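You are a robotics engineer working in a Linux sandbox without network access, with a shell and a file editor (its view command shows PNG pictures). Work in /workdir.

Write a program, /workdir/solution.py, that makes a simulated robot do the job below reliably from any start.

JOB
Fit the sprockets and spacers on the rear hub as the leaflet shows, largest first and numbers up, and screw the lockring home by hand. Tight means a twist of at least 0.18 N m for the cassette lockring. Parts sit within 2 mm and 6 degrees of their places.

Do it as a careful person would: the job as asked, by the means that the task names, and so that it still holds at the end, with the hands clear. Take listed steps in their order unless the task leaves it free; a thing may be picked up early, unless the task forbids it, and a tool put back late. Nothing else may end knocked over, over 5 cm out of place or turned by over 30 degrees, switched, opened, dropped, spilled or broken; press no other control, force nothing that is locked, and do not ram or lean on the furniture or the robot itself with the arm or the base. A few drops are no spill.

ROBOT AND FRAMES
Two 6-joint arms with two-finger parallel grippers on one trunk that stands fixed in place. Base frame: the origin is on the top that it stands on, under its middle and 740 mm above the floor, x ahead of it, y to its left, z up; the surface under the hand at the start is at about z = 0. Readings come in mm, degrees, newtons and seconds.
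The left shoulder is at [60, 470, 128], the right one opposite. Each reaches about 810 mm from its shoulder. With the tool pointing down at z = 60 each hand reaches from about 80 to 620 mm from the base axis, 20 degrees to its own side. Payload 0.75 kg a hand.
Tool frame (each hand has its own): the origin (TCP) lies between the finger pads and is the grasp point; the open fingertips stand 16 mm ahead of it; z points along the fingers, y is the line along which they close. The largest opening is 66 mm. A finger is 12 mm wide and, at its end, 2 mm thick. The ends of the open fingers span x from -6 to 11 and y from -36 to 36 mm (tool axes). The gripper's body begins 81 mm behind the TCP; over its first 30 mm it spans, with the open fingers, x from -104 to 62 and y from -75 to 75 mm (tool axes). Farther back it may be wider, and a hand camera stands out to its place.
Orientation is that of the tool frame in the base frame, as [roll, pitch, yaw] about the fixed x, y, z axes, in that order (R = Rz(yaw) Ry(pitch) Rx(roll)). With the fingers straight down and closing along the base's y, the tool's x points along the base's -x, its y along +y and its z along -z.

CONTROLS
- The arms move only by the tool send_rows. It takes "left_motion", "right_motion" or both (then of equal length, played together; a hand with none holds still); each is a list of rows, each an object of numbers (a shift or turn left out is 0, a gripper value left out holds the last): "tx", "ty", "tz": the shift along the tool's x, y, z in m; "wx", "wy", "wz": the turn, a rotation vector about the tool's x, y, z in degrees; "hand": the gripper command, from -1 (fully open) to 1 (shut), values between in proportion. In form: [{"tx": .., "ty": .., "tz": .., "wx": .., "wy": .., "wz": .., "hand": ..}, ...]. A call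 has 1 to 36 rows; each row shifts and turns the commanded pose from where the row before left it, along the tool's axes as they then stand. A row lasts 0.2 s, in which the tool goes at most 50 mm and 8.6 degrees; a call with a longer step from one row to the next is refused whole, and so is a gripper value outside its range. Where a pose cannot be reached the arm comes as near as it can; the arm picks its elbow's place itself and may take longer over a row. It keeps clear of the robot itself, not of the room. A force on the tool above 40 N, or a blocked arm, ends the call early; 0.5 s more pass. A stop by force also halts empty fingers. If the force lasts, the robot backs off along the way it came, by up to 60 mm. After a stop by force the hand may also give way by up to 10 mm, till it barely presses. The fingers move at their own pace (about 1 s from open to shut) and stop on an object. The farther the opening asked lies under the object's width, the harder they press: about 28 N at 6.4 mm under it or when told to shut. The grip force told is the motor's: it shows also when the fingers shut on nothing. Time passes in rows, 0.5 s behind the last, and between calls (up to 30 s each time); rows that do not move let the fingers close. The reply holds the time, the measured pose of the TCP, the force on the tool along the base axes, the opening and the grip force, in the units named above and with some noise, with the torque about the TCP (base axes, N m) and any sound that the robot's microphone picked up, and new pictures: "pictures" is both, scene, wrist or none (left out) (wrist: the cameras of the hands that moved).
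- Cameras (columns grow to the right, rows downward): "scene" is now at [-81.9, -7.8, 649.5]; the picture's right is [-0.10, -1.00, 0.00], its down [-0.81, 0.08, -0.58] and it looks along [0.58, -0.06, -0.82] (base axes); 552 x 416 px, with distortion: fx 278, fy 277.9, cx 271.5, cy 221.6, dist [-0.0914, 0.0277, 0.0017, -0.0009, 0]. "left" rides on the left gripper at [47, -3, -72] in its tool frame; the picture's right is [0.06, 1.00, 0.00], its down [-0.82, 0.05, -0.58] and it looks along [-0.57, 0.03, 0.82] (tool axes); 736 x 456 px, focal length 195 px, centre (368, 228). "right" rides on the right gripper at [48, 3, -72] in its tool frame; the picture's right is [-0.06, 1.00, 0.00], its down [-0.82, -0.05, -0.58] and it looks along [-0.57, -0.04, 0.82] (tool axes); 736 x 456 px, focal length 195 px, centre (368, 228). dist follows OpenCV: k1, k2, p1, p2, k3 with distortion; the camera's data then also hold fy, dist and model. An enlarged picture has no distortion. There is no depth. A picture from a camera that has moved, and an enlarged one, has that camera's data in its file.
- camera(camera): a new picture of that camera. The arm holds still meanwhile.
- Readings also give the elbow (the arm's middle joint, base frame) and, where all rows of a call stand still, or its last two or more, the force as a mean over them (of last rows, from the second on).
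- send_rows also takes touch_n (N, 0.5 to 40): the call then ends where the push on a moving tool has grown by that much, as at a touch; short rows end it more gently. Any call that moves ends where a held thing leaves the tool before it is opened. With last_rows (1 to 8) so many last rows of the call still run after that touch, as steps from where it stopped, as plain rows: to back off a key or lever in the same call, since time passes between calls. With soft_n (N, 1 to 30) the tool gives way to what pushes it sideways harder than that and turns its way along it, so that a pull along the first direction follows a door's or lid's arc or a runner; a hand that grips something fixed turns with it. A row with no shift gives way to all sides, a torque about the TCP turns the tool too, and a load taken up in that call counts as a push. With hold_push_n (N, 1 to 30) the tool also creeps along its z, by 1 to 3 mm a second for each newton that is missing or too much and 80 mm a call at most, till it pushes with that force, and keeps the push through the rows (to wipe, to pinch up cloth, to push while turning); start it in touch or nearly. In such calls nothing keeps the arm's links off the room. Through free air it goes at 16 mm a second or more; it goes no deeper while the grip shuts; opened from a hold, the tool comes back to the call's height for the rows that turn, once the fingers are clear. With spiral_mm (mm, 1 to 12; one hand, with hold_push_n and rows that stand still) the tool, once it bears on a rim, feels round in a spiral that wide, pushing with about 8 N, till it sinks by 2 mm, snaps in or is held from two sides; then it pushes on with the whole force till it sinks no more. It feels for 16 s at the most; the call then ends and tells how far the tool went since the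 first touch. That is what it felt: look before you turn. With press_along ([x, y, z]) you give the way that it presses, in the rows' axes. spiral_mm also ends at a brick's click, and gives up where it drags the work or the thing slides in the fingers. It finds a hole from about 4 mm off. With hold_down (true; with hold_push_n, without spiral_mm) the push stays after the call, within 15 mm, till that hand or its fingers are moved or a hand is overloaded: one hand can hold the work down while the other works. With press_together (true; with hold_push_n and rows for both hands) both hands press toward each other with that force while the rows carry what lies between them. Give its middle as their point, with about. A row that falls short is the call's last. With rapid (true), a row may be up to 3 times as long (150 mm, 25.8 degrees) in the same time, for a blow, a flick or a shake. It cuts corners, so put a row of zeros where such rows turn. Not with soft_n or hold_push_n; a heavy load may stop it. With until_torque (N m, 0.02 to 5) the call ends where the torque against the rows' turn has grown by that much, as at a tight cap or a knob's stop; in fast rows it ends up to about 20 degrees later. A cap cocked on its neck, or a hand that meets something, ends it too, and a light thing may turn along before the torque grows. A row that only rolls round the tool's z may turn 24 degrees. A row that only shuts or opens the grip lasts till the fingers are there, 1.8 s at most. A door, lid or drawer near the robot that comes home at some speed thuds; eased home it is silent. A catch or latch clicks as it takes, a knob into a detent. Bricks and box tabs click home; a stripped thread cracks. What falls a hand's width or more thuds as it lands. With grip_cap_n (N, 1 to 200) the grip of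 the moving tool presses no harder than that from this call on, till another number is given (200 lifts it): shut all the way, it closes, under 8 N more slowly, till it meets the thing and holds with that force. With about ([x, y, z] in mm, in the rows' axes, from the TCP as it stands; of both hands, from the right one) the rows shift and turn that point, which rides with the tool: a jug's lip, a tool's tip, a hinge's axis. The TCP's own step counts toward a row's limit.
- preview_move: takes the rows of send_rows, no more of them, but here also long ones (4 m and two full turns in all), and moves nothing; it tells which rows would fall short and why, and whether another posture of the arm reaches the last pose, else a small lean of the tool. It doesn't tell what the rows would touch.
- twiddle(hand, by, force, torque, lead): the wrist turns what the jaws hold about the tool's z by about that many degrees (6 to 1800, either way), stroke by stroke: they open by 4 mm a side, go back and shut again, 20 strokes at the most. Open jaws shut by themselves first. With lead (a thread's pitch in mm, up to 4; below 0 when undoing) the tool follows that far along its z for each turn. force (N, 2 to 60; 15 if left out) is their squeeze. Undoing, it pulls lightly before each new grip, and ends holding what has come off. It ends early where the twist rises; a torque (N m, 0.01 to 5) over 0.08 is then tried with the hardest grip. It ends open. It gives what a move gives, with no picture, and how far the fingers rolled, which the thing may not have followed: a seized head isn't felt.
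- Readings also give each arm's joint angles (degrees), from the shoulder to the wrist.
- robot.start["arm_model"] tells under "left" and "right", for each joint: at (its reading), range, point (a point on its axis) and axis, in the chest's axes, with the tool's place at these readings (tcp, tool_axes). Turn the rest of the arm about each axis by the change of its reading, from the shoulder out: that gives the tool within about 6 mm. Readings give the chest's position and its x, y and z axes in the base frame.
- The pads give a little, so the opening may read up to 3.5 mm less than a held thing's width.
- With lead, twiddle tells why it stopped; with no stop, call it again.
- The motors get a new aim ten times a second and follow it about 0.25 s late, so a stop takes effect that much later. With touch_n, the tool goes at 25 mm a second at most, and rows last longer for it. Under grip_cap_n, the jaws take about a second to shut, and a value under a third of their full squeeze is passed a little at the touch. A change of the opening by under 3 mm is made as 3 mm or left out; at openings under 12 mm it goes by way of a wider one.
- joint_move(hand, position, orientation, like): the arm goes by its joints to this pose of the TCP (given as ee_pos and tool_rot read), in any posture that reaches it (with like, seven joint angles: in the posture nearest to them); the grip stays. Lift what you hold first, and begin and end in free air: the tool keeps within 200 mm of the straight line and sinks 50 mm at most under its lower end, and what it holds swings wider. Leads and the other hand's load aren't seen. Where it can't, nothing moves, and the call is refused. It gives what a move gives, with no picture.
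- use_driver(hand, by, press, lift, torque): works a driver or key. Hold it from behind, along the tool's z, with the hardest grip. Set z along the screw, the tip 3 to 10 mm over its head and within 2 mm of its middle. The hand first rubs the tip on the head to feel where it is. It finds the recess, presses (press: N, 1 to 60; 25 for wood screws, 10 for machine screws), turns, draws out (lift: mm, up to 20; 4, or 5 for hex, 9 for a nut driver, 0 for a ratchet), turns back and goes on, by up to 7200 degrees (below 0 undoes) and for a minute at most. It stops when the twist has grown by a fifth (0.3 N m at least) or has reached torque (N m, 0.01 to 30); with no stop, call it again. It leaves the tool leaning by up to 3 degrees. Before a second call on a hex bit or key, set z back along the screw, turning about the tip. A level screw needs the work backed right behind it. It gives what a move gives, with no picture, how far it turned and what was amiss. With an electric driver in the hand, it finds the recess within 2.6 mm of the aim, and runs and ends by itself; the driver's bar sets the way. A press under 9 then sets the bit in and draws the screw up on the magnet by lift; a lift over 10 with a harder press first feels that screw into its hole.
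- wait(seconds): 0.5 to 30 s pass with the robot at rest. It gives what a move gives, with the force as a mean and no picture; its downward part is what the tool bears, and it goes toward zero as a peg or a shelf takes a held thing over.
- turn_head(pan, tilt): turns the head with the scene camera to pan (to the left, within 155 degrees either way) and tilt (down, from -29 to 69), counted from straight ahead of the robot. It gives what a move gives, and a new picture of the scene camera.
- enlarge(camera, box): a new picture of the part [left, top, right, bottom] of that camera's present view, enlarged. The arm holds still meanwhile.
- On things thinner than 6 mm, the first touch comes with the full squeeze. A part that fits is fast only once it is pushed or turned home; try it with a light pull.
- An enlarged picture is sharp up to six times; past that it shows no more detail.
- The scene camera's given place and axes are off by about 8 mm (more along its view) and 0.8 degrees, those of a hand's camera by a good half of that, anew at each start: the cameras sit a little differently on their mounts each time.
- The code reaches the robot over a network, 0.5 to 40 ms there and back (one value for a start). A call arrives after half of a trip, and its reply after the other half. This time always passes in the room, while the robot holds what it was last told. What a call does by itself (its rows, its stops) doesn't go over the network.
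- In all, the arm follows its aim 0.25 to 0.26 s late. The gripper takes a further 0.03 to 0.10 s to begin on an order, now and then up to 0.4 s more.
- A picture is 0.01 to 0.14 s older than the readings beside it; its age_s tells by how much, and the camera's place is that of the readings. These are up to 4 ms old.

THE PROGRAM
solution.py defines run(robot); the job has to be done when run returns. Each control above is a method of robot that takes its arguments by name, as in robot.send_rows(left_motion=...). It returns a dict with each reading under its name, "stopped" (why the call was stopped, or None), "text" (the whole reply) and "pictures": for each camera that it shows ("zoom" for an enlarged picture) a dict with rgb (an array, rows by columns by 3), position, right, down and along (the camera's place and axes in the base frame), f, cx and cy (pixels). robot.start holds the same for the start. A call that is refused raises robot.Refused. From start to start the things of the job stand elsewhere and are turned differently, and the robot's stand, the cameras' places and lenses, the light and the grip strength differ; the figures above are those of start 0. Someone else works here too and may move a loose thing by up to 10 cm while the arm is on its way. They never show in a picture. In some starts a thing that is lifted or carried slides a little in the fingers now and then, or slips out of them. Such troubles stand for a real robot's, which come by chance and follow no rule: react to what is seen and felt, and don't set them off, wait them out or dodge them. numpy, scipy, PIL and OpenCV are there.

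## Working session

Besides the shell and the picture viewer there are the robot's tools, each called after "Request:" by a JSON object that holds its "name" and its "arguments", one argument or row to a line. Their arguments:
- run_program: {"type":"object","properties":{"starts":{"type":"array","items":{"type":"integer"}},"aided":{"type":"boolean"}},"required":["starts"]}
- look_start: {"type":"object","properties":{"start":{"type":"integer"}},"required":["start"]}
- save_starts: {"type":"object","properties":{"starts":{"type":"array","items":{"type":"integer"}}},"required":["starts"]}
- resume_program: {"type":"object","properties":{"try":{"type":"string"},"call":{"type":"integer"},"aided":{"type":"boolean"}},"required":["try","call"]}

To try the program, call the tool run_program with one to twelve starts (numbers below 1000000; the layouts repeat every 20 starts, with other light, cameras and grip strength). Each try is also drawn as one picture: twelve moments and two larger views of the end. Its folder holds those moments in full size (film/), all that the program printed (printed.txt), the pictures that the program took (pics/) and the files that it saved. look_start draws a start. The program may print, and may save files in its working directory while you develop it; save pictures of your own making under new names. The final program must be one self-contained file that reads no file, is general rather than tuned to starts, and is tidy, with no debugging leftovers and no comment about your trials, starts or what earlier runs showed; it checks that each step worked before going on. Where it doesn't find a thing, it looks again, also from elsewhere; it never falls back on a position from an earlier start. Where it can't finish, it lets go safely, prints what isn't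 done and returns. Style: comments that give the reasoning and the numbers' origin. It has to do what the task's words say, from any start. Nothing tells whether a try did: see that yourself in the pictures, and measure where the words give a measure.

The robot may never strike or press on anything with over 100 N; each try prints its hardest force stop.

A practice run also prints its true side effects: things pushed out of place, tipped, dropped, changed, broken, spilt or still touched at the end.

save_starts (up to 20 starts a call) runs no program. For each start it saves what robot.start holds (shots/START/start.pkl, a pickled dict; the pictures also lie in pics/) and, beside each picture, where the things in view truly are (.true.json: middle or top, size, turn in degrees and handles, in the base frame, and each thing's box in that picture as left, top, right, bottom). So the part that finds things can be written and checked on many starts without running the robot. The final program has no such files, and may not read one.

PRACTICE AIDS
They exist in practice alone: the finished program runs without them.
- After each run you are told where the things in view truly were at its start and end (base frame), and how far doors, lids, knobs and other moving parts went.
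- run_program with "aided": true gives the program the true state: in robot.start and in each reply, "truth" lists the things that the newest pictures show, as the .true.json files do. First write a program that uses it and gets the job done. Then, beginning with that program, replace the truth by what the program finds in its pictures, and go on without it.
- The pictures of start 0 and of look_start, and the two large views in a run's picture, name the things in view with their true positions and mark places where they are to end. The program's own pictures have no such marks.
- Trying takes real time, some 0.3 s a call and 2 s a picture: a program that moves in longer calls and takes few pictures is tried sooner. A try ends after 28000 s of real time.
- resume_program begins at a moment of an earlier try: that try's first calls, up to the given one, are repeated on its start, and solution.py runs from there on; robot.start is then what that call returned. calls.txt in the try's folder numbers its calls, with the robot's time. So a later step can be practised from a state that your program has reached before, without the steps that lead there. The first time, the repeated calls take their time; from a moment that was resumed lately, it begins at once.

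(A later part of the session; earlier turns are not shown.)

```bash
cd /workdir && wc -l src/*.py && cat build.sh && cat src/a_geom.py src/c_arm.py
```

```text
   81 src/a_geom.py
  206 src/b_vision.py
  276 src/c_arm.py
   99 src/d_models.py
  121 src/e_cal.py
  161 src/f_parts.py
  148 src/g_see.py
  576 src/h_job.py
 1668 total
#!/bin/bash
# build.sh xN [state file]
cd /workdir; cat src/[a-z]_*.py dev/log.py dev/$1.py > solution.py
if [ -n "$2" ]; then echo "STATE = '$(base64 -w0 $2)'" >> solution.py; fi
python3 -m py_compile solution.py
import cv2
import numpy as np
from scipy.optimize import least_squares
from scipy.spatial.transform import Rotation

DEG = np.pi / 180
UP = np.array([0.0, 0.0, 1.0])


# ---------------------------------------------------------------------------
# Poses: 4 x 4 matrices in mm.  A twist is a shift and a rotation vector (rad).
# ---------------------------------------------------------------------------

def turn(vector):
    return cv2.Rodrigues(np.asarray(vector, float))[0]


def turn_vector(matrix):
    return Rotation.from_matrix(matrix).as_rotvec()


def pose(place=(0, 0, 0), axes=None):
    T = np.eye(4)
    T[:3, 3] = place
    if axes is not None:
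        T[:3, :3] = axes
    return T


def flat_pose(x, y, z, yaw=0.0):
    return pose((x, y, z), turn(UP * yaw))


def inverse(T):
    return pose(-T[:3, :3].T @ T[:3, 3], T[:3, :3].T)


def apply(T, points):
    return np.asarray(points) @ T[:3, :3].T + T[:3, 3]


def nudged(T, twist):
    """T moved by a twist in its own axes."""
    return T @ pose(twist[:3], turn(twist[3:]))


def twist_between(A, B):
    """The twist that nudges A into B."""
    D = inverse(A) @ B
    return np.r_[D[:3, 3], turn_vector(D[:3, :3])]


def raised(T, height):
    return pose(UP * height) @ T


def nearest_rotation(columns):
    U, _, V = np.linalg.svd(np.array(columns, float).T)
    return U @ V


def yaw_of(T):
    return np.arctan2(T[1, 0] - T[0, 1], T[0, 0] + T[1, 1])


def tilt_of(T):
    return np.arccos(np.clip(T[2, 2], -1, 1))


def wrapped(angle, period=2 * np.pi):
    return (angle + period / 2) % period - period / 2


def spread(mm, degrees):
    """Six standard deviations of a twist."""
    return np.r_[np.broadcast_to(mm, 3), np.broadcast_to(degrees, 3) * DEG]


def polar(radius, angle):
    return np.stack([radius * np.cos(angle), radius * np.sin(angle)], -1)


# ---------------------------------------------------------------------------
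# The arms
# ---------------------------------------------------------------------------

class Trouble(Exception):
    """A step did not work out."""


# A finger in the tool's frame, with y counted from its pad: two convex bodies round it.
FINGER_BODIES = [
    np.array([(9, -1, 17), (-2.5, -1, 17), (9, 3, 17), (-2.5, 3, 17),
              (19, 2, -35), (-21, 2, -35), (19, 26, -35), (-21, 26, -35)]),
    np.array([(x, y, z) for x in (-24, 24) for y in (-8, 47) for z in (-35, -62)])]


def hand_axes(heading, lean, camera_ahead):
    """Tool axes with the fingers leaning by `lean` from straight down toward `heading`.

    They close across the heading.  The camera is on the side that they lean
    toward (it then looks nearly straight down), or on the other.
    """
    down = np.diag([1.0, -1.0, -1.0]) if camera_ahead else np.diag([-1.0, 1.0, -1.0])
    return turn(UP * heading) @ turn([0, -lean, 0]) @ down


def hand_for(opening):
    """The gripper command for an opening in mm."""
    return float(np.clip(1 - opening / 33.0, -1, 1))


def stride(twist):
    """The length of a step in mm; a row may go 50 mm or 8.6 degrees, so a radian counts as 300."""
    return max(np.linalg.norm(twist[:3]), 300 * np.linalg.norm(twist[3:]))


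def eased(rows):
    """Shares of a way, easing in and out, that go no faster than it would in so many even rows."""
    t = np.linspace(0, 1, max(1, int(np.ceil(1.6 * rows))) + 1)[1:]
    return t * t * (3 - 2 * t)


def camera_pose(picture):
    return pose(picture["position"], nearest_rotation([picture[k] for k in ("right", "down", "along")]))


class Arm:
    """One arm: its joints as they read, where the hand then truly is, and its moves.

    The true hand is found by a calibration of 16 numbers: the zero of each joint,
    the camera's seat, and the place and turn of the board against the base.
    """

    JOINTS = [0, 1, 3, 4, 5, 6]  # the third reading belongs to no joint
    DOUBT = np.r_[np.array([1, 1, 1, 3, 3, 4]) * DEG, spread((4, 4, 8), 0.5), [20, 20, 1.5, 0.06]]
    # Friction leaves each moving joint this far behind its command (measured).
    LAG = np.array([0.12, 0.6, 0.28, 0.1, 0.1, 0.06]) * DEG

    def __init__(self, robot, side):
        self.robot, self.side, self.sign = robot, side, 1 if side == "left" else -1
        start = robot.start
        model = start["arm_model"][side]
        chest = pose(start["chest position"], nearest_rotation(start["chest axes"]))
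        self.q0 = np.array(model["at"])[self.JOINTS] * DEG
        self.limits = np.array(model["range"])[self.JOINTS] * DEG
        self.pivots = apply(chest, np.array(model["point"])[self.JOINTS])
        self.axes = np.array(model["axis"])[self.JOINTS] @ chest[:3, :3].T
        self.axes /= np.linalg.norm(self.axes, axis=1, keepdims=True)
        self.tool0 = chest @ pose(model["tcp"], nearest_rotation(model["tool_axes"]))
        self.board = np.eye(4)
        self.calibration = np.zeros(len(self.DOUBT))
        self.bias = np.zeros(3)
        self.take(start)
        self.lens = {key: start["pictures"][side][key] for key in ("f", "cx", "cy")}
        self.lens["size"] = np.array(start["pictures"][side]["rgb"].shape[1::-1])
        self.mount = inverse(self.chain(self.q)[0]) @ camera_pose(start["pictures"][side])
        self.aim = self.q.copy()  # the command, as far as it is known

    # Kinematics

    def chain(self, q):
        """The tool's pose in the base frame, and its Jacobian."""
        T, axes, pivots = np.eye(4), [], []
        for axis, pivot, angle in zip(self.axes, self.pivots, q - self.q0):
            axes.append(T[:3, :3] @ axis)
            pivots.append(apply(T, pivot))
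            R = turn(axis * angle)
            T = T @ pose(pivot - R @ pivot, R)
        T = T @ self.tool0
        return T, np.vstack([np.cross(axes, T[:3, 3] - pivots).T, np.transpose(axes)])

    def tool(self, q=None, calibration=None):
        """The true pose of the tool in the frame of the board."""
        q = self.q if q is None else q
        c = self.calibration if calibration is None else calibration
        return inverse(self.board @ flat_pose(*c[12:])) @ self.chain(q + c[:6])[0]

    def seat(self, calibration=None):
        """The true pose of the camera in the tool's frame."""
        c = self.calibration if calibration is None else calibration
        return nudged(self.mount, c[6:12])

    def solve(self, goal, q, true=True):
        """Joint readings near q that put the tool at `goal`, or None."""
        lever = np.array([1, 1, 1, 200, 200, 200])
        if true:
            goal = self.board @ flat_pose(*self.calibration[12:]) @ goal
        for _ in range(50):
            T, jacobian = self.chain(q + true * self.calibration[:6])
            miss = lever * np.r_[goal[:3, 3] - T[:3, 3], turn_vector(goal[:3, :3] @ T[:3, :3].T)]
            if np.linalg.norm(miss) < 0.005:
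                return q
            jacobian = jacobian * lever[:, None]
            step = np.linalg.solve(jacobian.T @ jacobian + np.eye(6), jacobian.T @ miss)
            q = q + step * min(1.0, 0.3 / np.abs(step).max())
        return None

    def room(self, q, caution=1.0):
        """How far the joints are from a limit, a stretched elbow or a straight wrist."""
        if q is None:
            return -np.inf
        margins = np.array([np.min(q - self.limits[:, 0]), np.min(self.limits[:, 1] - q), q[2], np.pi - q[2], q[4]])
        return np.min(margins - caution * np.array([2, 2, 24, 22, 14]) * DEG)

    def posture(self, goal):
        """The elbow-up posture for a pose, or None if there is none."""
        for roll in (0.0, 2.0, -2.0):
            q = self.solve(goal, np.r_[self.q0[0], 0.0, 80 * DEG, 0.0, 80 * DEG, roll])
            if q is not None:
                q[5] = wrapped(q[5])
                return q if self.room(q) > 0 else None
        return None

    def reconcile(self, pairs):
        """Find the camera's told seat, and the constant by which the told tool and camera disagree."""
        rows = np.vstack([np.c_[tool[:3, :3], np.eye(3)] for tool, _ in pairs] + [0.1 * np.eye(6)[3:]])
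        shifts = np.concatenate([camera[:3, 3] - tool[:3, 3] for tool, camera in pairs] + [np.zeros(3)])
        place, self.bias = np.linalg.lstsq(rows, shifts, rcond=None)[0].reshape(2, 3)
        self.mount = pose(place, nearest_rotation(sum(camera[:3, :3].T @ tool[:3, :3] for tool, camera in pairs)))

    def calibrate(self, sights):
        """Fit the calibration to the camera's sights of the board.  Returns how far each is missed."""
        def misses(c):
            rows = [c / self.DOUBT]
            for q, camera, root in sights:
                rows.append(root @ twist_between(np.eye(4), self.tool(q, c) @ self.seat(c) @ inverse(camera)))
            return np.concatenate(rows)
        result = least_squares(misses, self.calibration, x_scale=self.DOUBT, max_nfev=12)
        self.calibration = result.x
        return np.linalg.norm(result.fun[len(self.DOUBT):].reshape(-1, 6), axis=1)

    # Readings and pictures

    def take(self, reply):
        side = self.side
        axes = Rotation.from_euler("xyz", reply[side + "_tool_rot"], degrees=True).as_matrix()
        q = np.array(reply[side + "_joint angles"])[self.JOINTS] * DEG
        self.reading = pose(reply[side + "_ee_pos"], axes)
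        exact = self.solve(pose(self.bias) @ self.reading, q, true=False)
        self.q = q if exact is None else exact  # the pose is told more finely than the joints
        self.opening = reply[side + "_opening"]
        self.force = np.array(reply[side + "_force"])
        self.reply = reply

    def view(self, picture):
        self.q = self.joints_for(picture, self.q)
        return self.view_from(picture, self.q, self.opening)

    def joints_for(self, picture, near):
        q = self.solve(camera_pose(picture) @ inverse(self.mount), near, true=False)
        return near if q is None else q

    def view_from(self, picture, q, opening):
        view = View(picture, self.tool(q) @ self.seat())
        for side in (-1, 1):
            for body in FINGER_BODIES:
                view.hide(apply(self.tool(q), (body + [0, opening / 2, 0]) * [1, side, 1]))
        return view

    def look_at(self, point, radius):
        """An enlarged picture of a ball round a point."""
        lens, size = self.lens, self.lens["size"]
        x, y, z = apply(inverse(self.tool() @ self.seat()), point)
        if z < 20:
            raise Trouble("the %s camera faces away from what it should see" % self.side)
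        centre = np.array([lens["cx"], lens["cy"]]) + lens["f"] * np.array([x, y]) / z
        # Past six times an enlargement shows no more.
        half = size / 2 * np.clip(2 * radius * lens["f"] * np.linalg.norm([x, y, z]) / z ** 2 / size[1], 1 / 6, 1)
        centre = np.clip(centre, half, size - half)
        box = [int(round(v)) for v in np.r_[centre - half, centre + half]]
        return self.view(self.robot.enlarge(camera=self.side, box=box)["pictures"]["zoom"])

    # Moves

    def send(self, aims, hand=None, rest=2, **options):
        """Command these joint values, a row each, and rest.  Returns why it stopped, or None."""
        rows, before = [], self.chain(self.aim)[0]
        for self.aim in aims:
            after = self.chain(self.aim)[0]
            step = twist_between(before, after) / [1000, 1000, 1000, DEG, DEG, DEG]
            rows.append(dict(zip(("tx", "ty", "tz", "wx", "wy", "wz"), map(float, step))))
            before = after
        rows += [{} for _ in range(rest)]
        if hand is not None:
            rows[0]["hand"] = hand
        for first in range(0, len(rows), 36):
            self.take(self.robot.send_rows(**{self.side + "_motion": rows[first:first + 36]}, **options))
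            if self.reply["stopped"]:
                self.aim = self.q.copy()
                return self.reply["stopped"]
        if np.linalg.norm(twist_between(before, self.chain(self.q)[0])[:3]) > 35:
            self.aim = self.q.copy()
            return "it fell short"
        return None

    def follow(self, path, **options):
        """Take the joints through a path, leading each by its lag."""
        start, aims = self.q, []
        lead = np.clip(self.aim - self.q, -self.LAG, self.LAG)
        for before, q in zip([start] + path, path):
            lead = np.clip(lead + 4 * (q - before), -self.LAG, self.LAG)
            aims.append(q + lead)
        stopped = self.send(aims, **options)
        if stopped:
            raise Trouble("the %s arm was stopped: %s" % (self.side, stopped))
        return lead

    def path(self, poses):
        """The joint values for a row of poses, with more rows put in where a step is too long."""
        path, before = [self.q], self.tool()
        for goal in poses:
            twist = twist_between(before, goal)
            count = 1 + int(stride(twist) / 36)
            for share in np.arange(1, count + 1) / count:
                path.append(self.solve(nudged(before, twist * share), path[-1]))
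                if self.room(path[-1], 0.3) < 0:
                    raise Trouble("the %s arm cannot reach that far" % self.side)
            before = goal
        return path[1:]

    def line(self, goal, speed):
        """The joint path of a straight move; `speed` in mm a row."""
        start = self.tool()
        twist = twist_between(start, goal)
        return self.path([nudged(start, twist * share) for share in eased(stride(twist) / speed)])

    def swing(self, goal, speed=40.0):
        """The path straight through joint space to the joint values `goal`."""
        poses = [self.chain(q)[0] for q in np.linspace(self.q, goal, 11)]
        length = 10 * max(stride(twist_between(a, b)) for a, b in zip(poses, poses[1:]))
        return [self.q + (goal - self.q) * share for share in eased(length / speed)]

    def go(self, path, **options):
        """A move through free air, which also tells how the command lies against the readings."""
        lead = self.follow(path, **options)
        self.aim = self.aim + 0.7 * (self.q + lead - self.aim)

    def move(self, goal, speed=30.0, **options):
        self.go(self.line(goal, speed), **options)

    def through(self, poses):
        """Command a row for each pose, whether or not the hand can follow: it gives by about 1.5 N a mm."""
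        self.follow(self.path(poses))

    def grip(self, opening):
        """Ask for an opening in mm; the fingers take a second from open to shut."""
        self.send([], hand=hand_for(opening), rest=4 + int(abs(opening - self.opening) / 13))

    def relax(self):
        """Take back the command to where the hand is, so that it does not spring on when it lets go."""
        self.send([self.q])

    def roll(self, degrees, pace, **options):
        """Turn the wrist alone, `pace` degrees a row."""
        shares = np.linspace(0, 1, int(np.ceil(abs(degrees) / pace)) + 1)[1:]
        return self.send([self.aim + np.eye(6)[5] * degrees * DEG * share for share in shares], **options)
```

```bash
cd /workdir && sed -n 1,420p src/h_job.py
```

```text
# ---------------------------------------------------------------------------
# The job
# ---------------------------------------------------------------------------

class Failure(Exception):
    """The job cannot be finished."""


# A held ring waits so far short of a post's axis, beside it and above it, tilted by so many degrees.
POISED = (-2.8, 0, 9, 7)


def steps(corners, counts):
    """The rows of a path through these corners, with so many rows from each to the next."""
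    corners = np.array(corners, float)
    return np.vstack([np.linspace(a, b, n + 1)[1:] for a, b, n in zip(corners, corners[1:], counts)])


class Job:
    def __init__(self, robot):
        self.robot = robot
        self.arms = {side: Arm(robot, side) for side in ("right", "left")}
        self.arm = None  # the one at work
        self.parts = cassette()
        self.hub = flat_pose(*HUB_PLACE, HUB_TOP)
        self.board = self.laid_out = None  # its pose in the base frame, and a picture of it

    def use(self, side):
        """Go on with this arm, the other one standing aside."""
        if self.arm and self.arm.side != side:
            park(self.arm)
        self.arm = self.arms.get(side)

    def others(self, part):
        return [other for other in self.parts if other is not part]

    def relief(self, part):
        return Relief(self.others(part), self.board)

    # Finding things

    def scene(self):
        """A picture of the table with both arms out of the way."""
        self.use(None)
        return self.robot.camera(camera="scene")["pictures"]["scene"]

    def survey(self, picture=None):
        """Find the board with the head's camera, then calibrate both hands against it."""
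        for pan, tilt in ((0, 55), (0, 45), (25, 55), (-25, 55), (0, 65)):
            picture = picture or self.robot.turn_head(pan=pan, tilt=tilt)["pictures"]["scene"]
            merit, board = find_board(picture)
            picture = None
            # The board scores 0.6 to 0.9, as the arms hide more or less of it.
            if merit < 0.45:
                continue
            for arm in self.arms.values():
                arm.board = board
                park(arm, False)
            known = []
            for arm in self.arms.values():
                known.append(calibrate(arm))
                park(arm)
            if all(known):
                self.arm, self.board = None, board
                self.laid_out = self.scene()
                return
        raise Failure("the work board is not found")

    def find(self, part):
        """See where a part is: first where it should be, then all over the board and round it."""
        if apart(part.pose, self.hub) < 60 and self.look_on_hub(part):
            return
        if apart(part.pose, part.home) < 15 and self.look_at_home(part):
            return
        picture = self.scene()
        merit, board = find_board(picture)
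        if merit > 0.45 and (apart(board, self.board) > 12 or abs(yaw_of(board) - yaw_of(self.board)) > 5 * DEG):
            self.survey(picture)  # the board itself has been shifted
            if self.look_at_home(part):
                return
        # Where the head's camera sees a change; then where it cannot: round the hub and under other parts.
        places = [(place, 33) for place in changes(self.laid_out, picture, self.board, part, self.others(part))]
        places.insert(1, (part.home[:2, 3], 45))
        sweep = [np.array([x, y]) for x in (-80, 70) for y in (-220, -110, 0, 110, 220)]
        places += [(place, 84) for place in sorted(sweep, key=lambda place: np.linalg.norm(place - part.pose[:2, 3]))]
        if not any(self.search(part, place, span) for place, span in places):
            raise Failure("the %s is not found" % part.name)

    def hover(self, part, place):
        """Look at a place from just over it, with the hand set to take the part there."""
        self.use(part.side)
        place = flat_pose(*place[:3, 3], yaw_of(part.pose))
        travel(self.arm, part.grip.at(place, self.headings(part, place)[0], 0, 28), hand=hand_for(part.grip.open))
        return self.arm.look_at(apply(place, UP * part.thickness), part.reach + 12)

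    def look_at_home(self, part):
        view = self.hover(part, part.home)
        fit = see_at_home(view, part)
        note(view, part.shape, fit, 'located')  # dbg
        if fit.share > 0.62:
            part.pose = flat_pose(*fit.pose[:2, 3], part.home[2, 3], yaw_of(fit.pose))
            return True
        return self.accept(part, view, scattered(part.home, spread((5, 5, 2), (7, 7, 0)), 4000) @ part.home)

    def look_on_hub(self, part):
        view = self.hover(part, self.hub)
        self.hub = see_hub(view, self.hub)
        fit = see_on_hub(view, part, self.hub)
        note(view, part.shape, fit, 'SEATED', part.seat)  # dbg
        if fit.share > 0.4 and (fit.share > 0.7 or fit.pose[2, 3] < part.seat + 2):
            part.pose = fit.pose
            return True
        return self.accept(part, view, scattered(self.hub, spread((4, 4, 4), (9, 9, 0)), 6000) @ self.hub)

    def accept(self, part, view, poses):
        """Take the part to be near one of these poses, if it shows there and is not one of its likes."""
        fit = see_anyhow(view, part, poses)
        note(view, part.shape, fit, 'anyhow', truth(part))  # dbg
        mistaken = any(np.linalg.norm((fit.pose - other.pose)[:3, 3]) < (2.5 if apart(other.pose, self.hub) < 5 else 12)
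                       for other in self.others(part))
        if fit.share < 0.5 or mistaken or not -6 < fit.pose[2, 3] < HUB_TOP + 15:
            return False
        part.pose = fit.pose
        return True

    def overlook(self, place, sides):
        """Bring a hand's camera high over a place, or as near to that as an arm gets.  True if one does."""
        for share, side in ((share, side) for share in (1, 0.8, 0.6) for side in sides):
            arm = self.arms[side]

            def poses(heading):
                # Leaning this little, the camera sees what is right below it clear of the fingers.
                axes = hand_axes(heading, 10 * DEG, True)
                return [pose(np.r_[share * place, 285] - axes @ arm.mount[:3, 3], axes)]
            try:
                heading = heading_for(arm, poses, azimuth(arm, place) if share == 1 else np.arctan2(*place[::-1]))
                if Relief([], self.board).clearance(*poses(heading), 66) > 0:
                    self.use(side)
                    travel(arm, *poses(heading), hand=-1.0)
                    return True
            except Trouble:
                pass
        return False

    def search(self, part, place, span):
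        """Look for the part within `span` mm of a place."""
        own = part.side if abs(place[1]) < 60 else "left" if place[1] > 0 else "right"
        if not self.overlook(place, sorted(self.arms, key=own.__ne__)):
            return False
        relief = self.relief(part)
        ground = np.r_[place, min(relief.under(place), RIB_TOP)]
        if apply(inverse(self.arm.tool() @ self.arm.seat()), ground)[2] < 60:
            return False
        view = self.arm.look_at(ground, span + part.reach + 10)
        ROBOT.note('overview', cam=view.camera, place=place, span=span, board=self.board, part=part.name, truth=truth(part), others=[p.pose for p in self.parts], hidden=view.hidden > 0)  # dbg
        stacks = resting_poses(part, place, span, relief)
        poses = np.vstack(stacks)
        merit = np.concatenate([view.score(part.rough, stack, 3.2 * view.scale(ground)) for stack in stacks])
        for other in self.others(part):
            merit[apart(poses, other.pose) < 9] = -np.inf
        for _ in range(2):
            best = poses[merit.argmax()]
            near = apart(poses, best) < 12
            if self.accept(part, self.arm.look_at(best[:3, 3], part.reach + 15), poses[near]):
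                return True
            merit[near] = -np.inf
        return False

    # Taking and leaving

    def headings(self, part, place):
        """The hand's headings for taking the part at a place and for putting it on the hub."""
        arm, grip = self.arm, part.grip

        def at_place(heading):
            return [grip.at(place, heading), aloft(grip.at(place, heading))]

        def at_hub(heading):
            hold = Hold(grip, np.eye(4), heading)
            return [hold.over(self.hub, 0, 0, -7, 0), hold.over(self.hub, 0, 0, 24, 9)]
        if part.name == "lockring":
            # With the wrist near one end of its range, so that a whole stroke lies ahead.
            return (azimuth(arm, HUB_PLACE) + 75 * DEG,) * 2
        # The arm gives most evenly when it slides the part at this angle to its own plane.
        preferred = azimuth(arm, HUB_PLACE) + arm.sign * 36 * DEG
        if part.teeth:
            turned = yaw_of(place)
            second = heading_for(arm, lambda heading: at_place(heading + turned) + at_hub(heading), preferred)
            return second + turned, second
        second = heading_for(arm, at_hub, preferred)
        # At -8 degrees the fingers pass between the ribs that carry a spacer.
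        return second if apart(place, self.hub) < 15 else heading_for(arm, at_place, -8 * DEG), second

    def take(self, part, grip, heading):
        """Come down on the part and shut the fingers."""
        arm = self.arm

        def at(ahead, above):
            return grip.at(part.pose, heading, ahead, above)
        if grip.wedged:
            settle(arm, at(7, 22), 1.0, 3)
            settle(arm, at(7, 0), 1.2, 1.2)
            arm.through([at(ahead, 0) for ahead in np.linspace(6, -2.5, 8)])
        else:
            settle(arm, at(0, 11), 1.0, 3)
            settle(arm, at(0, 0), 1.2, 1.0)
        arm.grip(0)
        part.hold = Hold(grip, part.pose, heading)
        part.hold.ring = inverse(arm.tool()) @ part.pose

    def watch(self, part):
        """See that the part is still in the fingers, and how it lies there."""
        arm, hold = self.arm, part.hold
        if not self.holds(part):
            raise Trouble("the fingers are not holding the %s" % part.name)
        guess = arm.tool() @ hold.ring
        view = arm.look_at(guess[:3, 3], part.reach + 8)
        fit = see_in_hand(view, part, guess, arm.tool() @ pose(hold.grip.pad))
        note(view, part.shape, fit, 'held', 'moved', twist_between(guess, fit.pose) / spread(1, 1), arm.opening)  # dbg
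        if fit.share > 0.45:
            spin = 0.0 if part.teeth else yaw_of(inverse(fit.pose) @ guess)
            hold.ring = inverse(arm.tool()) @ fit.pose @ flat_pose(0, 0, 0, spin)
        return view

    def pick(self, part, heading, fussy):
        """Take the part in its proper grip and lift it.  A doubtful grip is given up before lifting."""
        arm, grip = self.arm, part.grip
        self.take(part, grip, heading)
        self.watch(part)
        slip = inverse(part.hold.meant) @ part.hold.ring
        log('   grip: depth %.1f tilt %.1f' % (slip[2, 3], tilt_of(slip) / DEG), arm.opening)  # dbg
        # A wedged part squirts out where the fingers have shut more than 0.7 mm farther.
        if grip.wedged and arm.opening < grip.width - 0.7:
            raise Trouble("the %s is not wedged deep enough" % part.name)
        if fussy and not grip.wedged and not (grip.play[0] < slip[2, 3] < grip.play[1] and tilt_of(slip) < 5 * DEG):
            raise Trouble("the %s sits badly in the fingers" % part.name)
        arm.move(raised(arm.tool(), 25), 10)
        rise(arm)
        self.watch(part)
        if fussy and not grip.wedged and (inverse(part.hold.meant) @ part.hold.ring)[2, 3] < grip.play[0] - 1:
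            raise Trouble("the %s has slid down in the fingers" % part.name)

    def let_go(self, part):
        arm, hold = self.arm, part.hold
        part.pose, part.hold = arm.tool() @ hold.ring, None
        arm.relax()
        arm.grip(min(hold.grip.width + 8, 66))
        if hold.grip.wedged:
            arm.move(pose(turn(UP * (yaw_of(part.pose) + hold.bearing)) @ [8, 0, 0]) @ arm.tool(), 10)
        arm.move(raised(arm.tool(), 25), 10)
        if hold.grip.wedged:
            # The fingers cannot open any wider, so it may have stayed wedged between them.
            guess = arm.tool() @ hold.ring
            fit = Fit([(arm.look_at(guess[:3, 3], part.reach + 8), part.shape)], guess, spread(3, 6), REACHES)
            log('  wedged still? %.2f' % fit.share)  # dbg
            if fit.share > 0.5:
                part.hold = hold
                arm.grip(0)
                raise Trouble("the %s sticks in the fingers" % part.name)

    def rest_for(self, part, arm, hold, relief):
        """A pose on top of its peg (for the lockring, on the mat) that the hand can bring the part to, or None."""
        place = np.r_[part.home[:2, 3], PEG_TOP if part.home[2, 3] == RIB_TOP else BOARD_TOP]
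        for heading in (-8,) if part.teeth else sorted(range(-188, 172, 30), key=abs):
            post = part.post(place, heading * DEG - hold.bearing)
            tool = hold.over(post, 0, 0, 0, 0)
            if (relief.clearance(tool, hold.grip.width + 8) > -1
                    and reaches(arm, [tool, aloft(hold.over(post, 0, 0, 0, 7))], 3 * DEG)):
                return post
        return None

    def put_back(self, part):
        """Set the held part down in its own place."""
        arm, hold = self.arm, part.hold
        post, swung = self.rest_for(part, arm, hold, self.relief(part)), False
        if post is None:
            # It has swung too far in the fingers to be levelled; setting it down swings it back.
            hold.ring, swung = pose(hold.ring[:3, 3], hold.meant[:3, :3]), True
            post = self.rest_for(part, arm, hold, self.relief(part))
        if post is None:
            raise Trouble("the %s cannot be brought back" % part.name)
        travel(arm, hold.over(post, 0, 0, 25, 0))
        if not swung:
            self.watch(part)
        if post[2, 3] == PEG_TOP:
            arm.move(hold.over(post, *POISED), 5)
            self.slide_on(part, post)
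        else:
            arm.move(hold.over(post, 0, 0, 6, 0), 5)
            arm.through([hold.over(post, 0, 0, above, 0) for above in np.linspace(5, -2, 6)])
        log('  put back', fmt(hold.against(post, arm.tool())))  # dbg
        self.let_go(part)

    def stray_grip(self, part):
        """The arm, grip and heading that clear the surroundings best and let the part be brought home."""
        relief = self.relief(part)

        def merit(grip, heading):
            clear = min(relief.clearance(grip.at(part.pose, heading, 0, above), grip.open) for above in (0, 10, 25))
            return min(clear, 1.0) - tilt_of(grip.at(part.pose, heading) @ pose(axes=np.diag([1, -1, -1])))
        choices = [(merit(grip, heading), grip, heading) for grip in part.stray_grips() for heading in np.arange(0, 360, 15) * DEG]
        for worth, grip, heading in sorted(choices, key=lambda choice: -choice[0]):
            for side in sorted(self.arms, key=part.side.__ne__):
                arm, goal = self.arms[side], grip.at(part.pose, heading)
                if (worth > -4 and reaches(arm, [goal, aloft(grip.at(part.pose, heading, 0, 30))], 5 * DEG)
                        and self.rest_for(part, arm, Hold(grip, part.pose, heading), relief) is not None):
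                    log('  stray grip', side, fmt(grip.tool), 'heading %.0f merit %.1f' % (heading / DEG, worth))  # dbg
                    return arm, grip, heading
        raise Failure("the %s lies where the hand cannot take it" % part.name)

    def fetch(self, part):
        """Bring a part that has strayed back to its place, where it can be taken in the proper grip."""
        for _ in range(3):
            arm, grip, heading = self.stray_grip(part)
            self.use(arm.side)
            travel(arm, grip.at(part.pose, heading, 0, 30), hand=hand_for(grip.open))
            before = part.pose
            poses = scattered(before, spread(3, (10, 10, 0)), 4000) @ before
            if not self.accept(part, arm.look_at(before[:3, 3], part.reach + 12), poses):
                raise Trouble("the %s is not where it seemed to be" % part.name)
            change = inverse(before) @ part.pose
            if np.linalg.norm(change[:3, 3]) < 4 and tilt_of(change) < 6 * DEG:
                break
        self.take(part, grip, heading)
        log('  taken', arm.opening, arm.force, fmt(inverse(grip.at(part.pose, heading)) @ arm.tool()))  # dbg
        arm.move(grip.at(part.pose, heading, 0, 25), 10)
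        self.watch(part)
        self.put_back(part)

    def free(self, part):
        """After a step has broken off, get the hand empty without letting the part fall, and rise."""
        for careful in (True, True, False):
            try:
                if part.hold and careful and self.holds(part):
                    self.watch(part)
                    height = (self.arm.tool() @ part.hold.ring)[2, 3]
                    if height > part.hold.taken_at + 6 and not self.hangs_on_hub(part):
                        self.put_back(part)
                if part.hold:
                    self.let_go(part)
                if self.arm:
                    rise(self.arm)
                return
            except Trouble as trouble:
                log('  free:', trouble)  # dbg
        raise Failure("the hand does not come free")

    def holds(self, part):
        width = part.hold.grip.width
        return abs(self.arm.opening - width) < min(4.0, 0.6 * width)

    def hangs_on_hub(self, part):
        held = self.arm.tool() @ part.hold.ring
        return apart(held, self.hub) < 3 and held[2, 3] < HUB_TOP + 2

    # Putting parts on the hub

    def slide_on(self, part, post):
        """Work the held part, poised over a post, down onto it.

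        The bore has but tenths of a millimetre of play on the hub, less than the arm can aim for.
        So the part comes down tilted and short of the axis, and is slid on until the low side of
        its bore nests against the post and it sinks.  Then it is levelled and stirred down.
        """
        arm, hold, command = self.arm, part.hold, POISED

        def press(corners, counts):
            nonlocal command
            arm.through([hold.over(post, *row) for row in steps([command] + corners, counts)])
            command = corners[-1]
            log('  press ', fmt(hold.against(post, arm.tool())), np.array(command))  # dbg
            return hold.against(post, arm.tool())[:3, 3]
        x, y, z = press([(POISED[0], 0, -4, 7)], [7])
        # Friction holds the part 2 to 4 mm behind the command, so each push makes up for the last.
        ahead, across = -0.8, 0.0
        for tilt in (7, 6, 4.5, 3, 1.5):
            if z < -2.5 or x > 1.5:
                break
            ahead = min(ahead + max(0.6 - x, 0.8), 6.5)
            across = np.clip(across - 1.2 * (y - np.clip(y, -0.4, 0.4)), -3, 3)
            x, y, z = press([(ahead, across, -4, tilt)], [6 if tilt == 7 else 4])
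        for stir in (1, 2.5):
            x, y = np.clip((x, y), -1, 1)
            x, y, z = press([(x + 1, y, -6, 0), (x, y + stir, -6.5, 0), (x - stir, y, -7, 0), (x, y - stir, -7, 0), (x, y, -7, 0)],
                            [4, 3, 3, 3, 2])
            if z < -2.5:
                break

    def thread(self, part, heading):
        """Get the held part over the top of the hub."""
        arm, hold = self.arm, part.hold

        def post():
            return part.post(self.hub[:3, 3], heading - hold.bearing)
        travel(arm, hold.over(post(), POISED[0], 0, 24, POISED[3]))
        for _ in range(5):
            log('  attempt ')  # dbg
            arm.move(hold.over(post(), *POISED), 5)
            self.hub = see_hub(self.watch(part), self.hub)
            self.slide_on(part, post())
            self.watch(part)
            where = hold.against(post(), arm.tool())
            if where[2, 3] < -1.7:
                log('  on', fmt(where))  # dbg
                return
            if hold.grip.side and tilt_of(where) > 3.5 * DEG and np.linalg.norm(where[:2, 3]) < 1.5:
                log('  cocked', fmt(where))  # dbg
                return  # it is cocked on the hub; pulling would strip it from the fingers, pressing frees it
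            self.lift_off(part)
            if tilt_of(inverse(hold.meant) @ hold.ring) > 15 * DEG:
                break
        arm.move(raised(arm.tool(), 10), 10)
        raise Trouble("the %s does not go on" % part.name)

    def lift_off(self, part):
        """Lift the held part off the hub's top, rocking it if it has caught there."""
        arm, hold = self.arm, part.hold
        for rock in (0, 2, 3):
```

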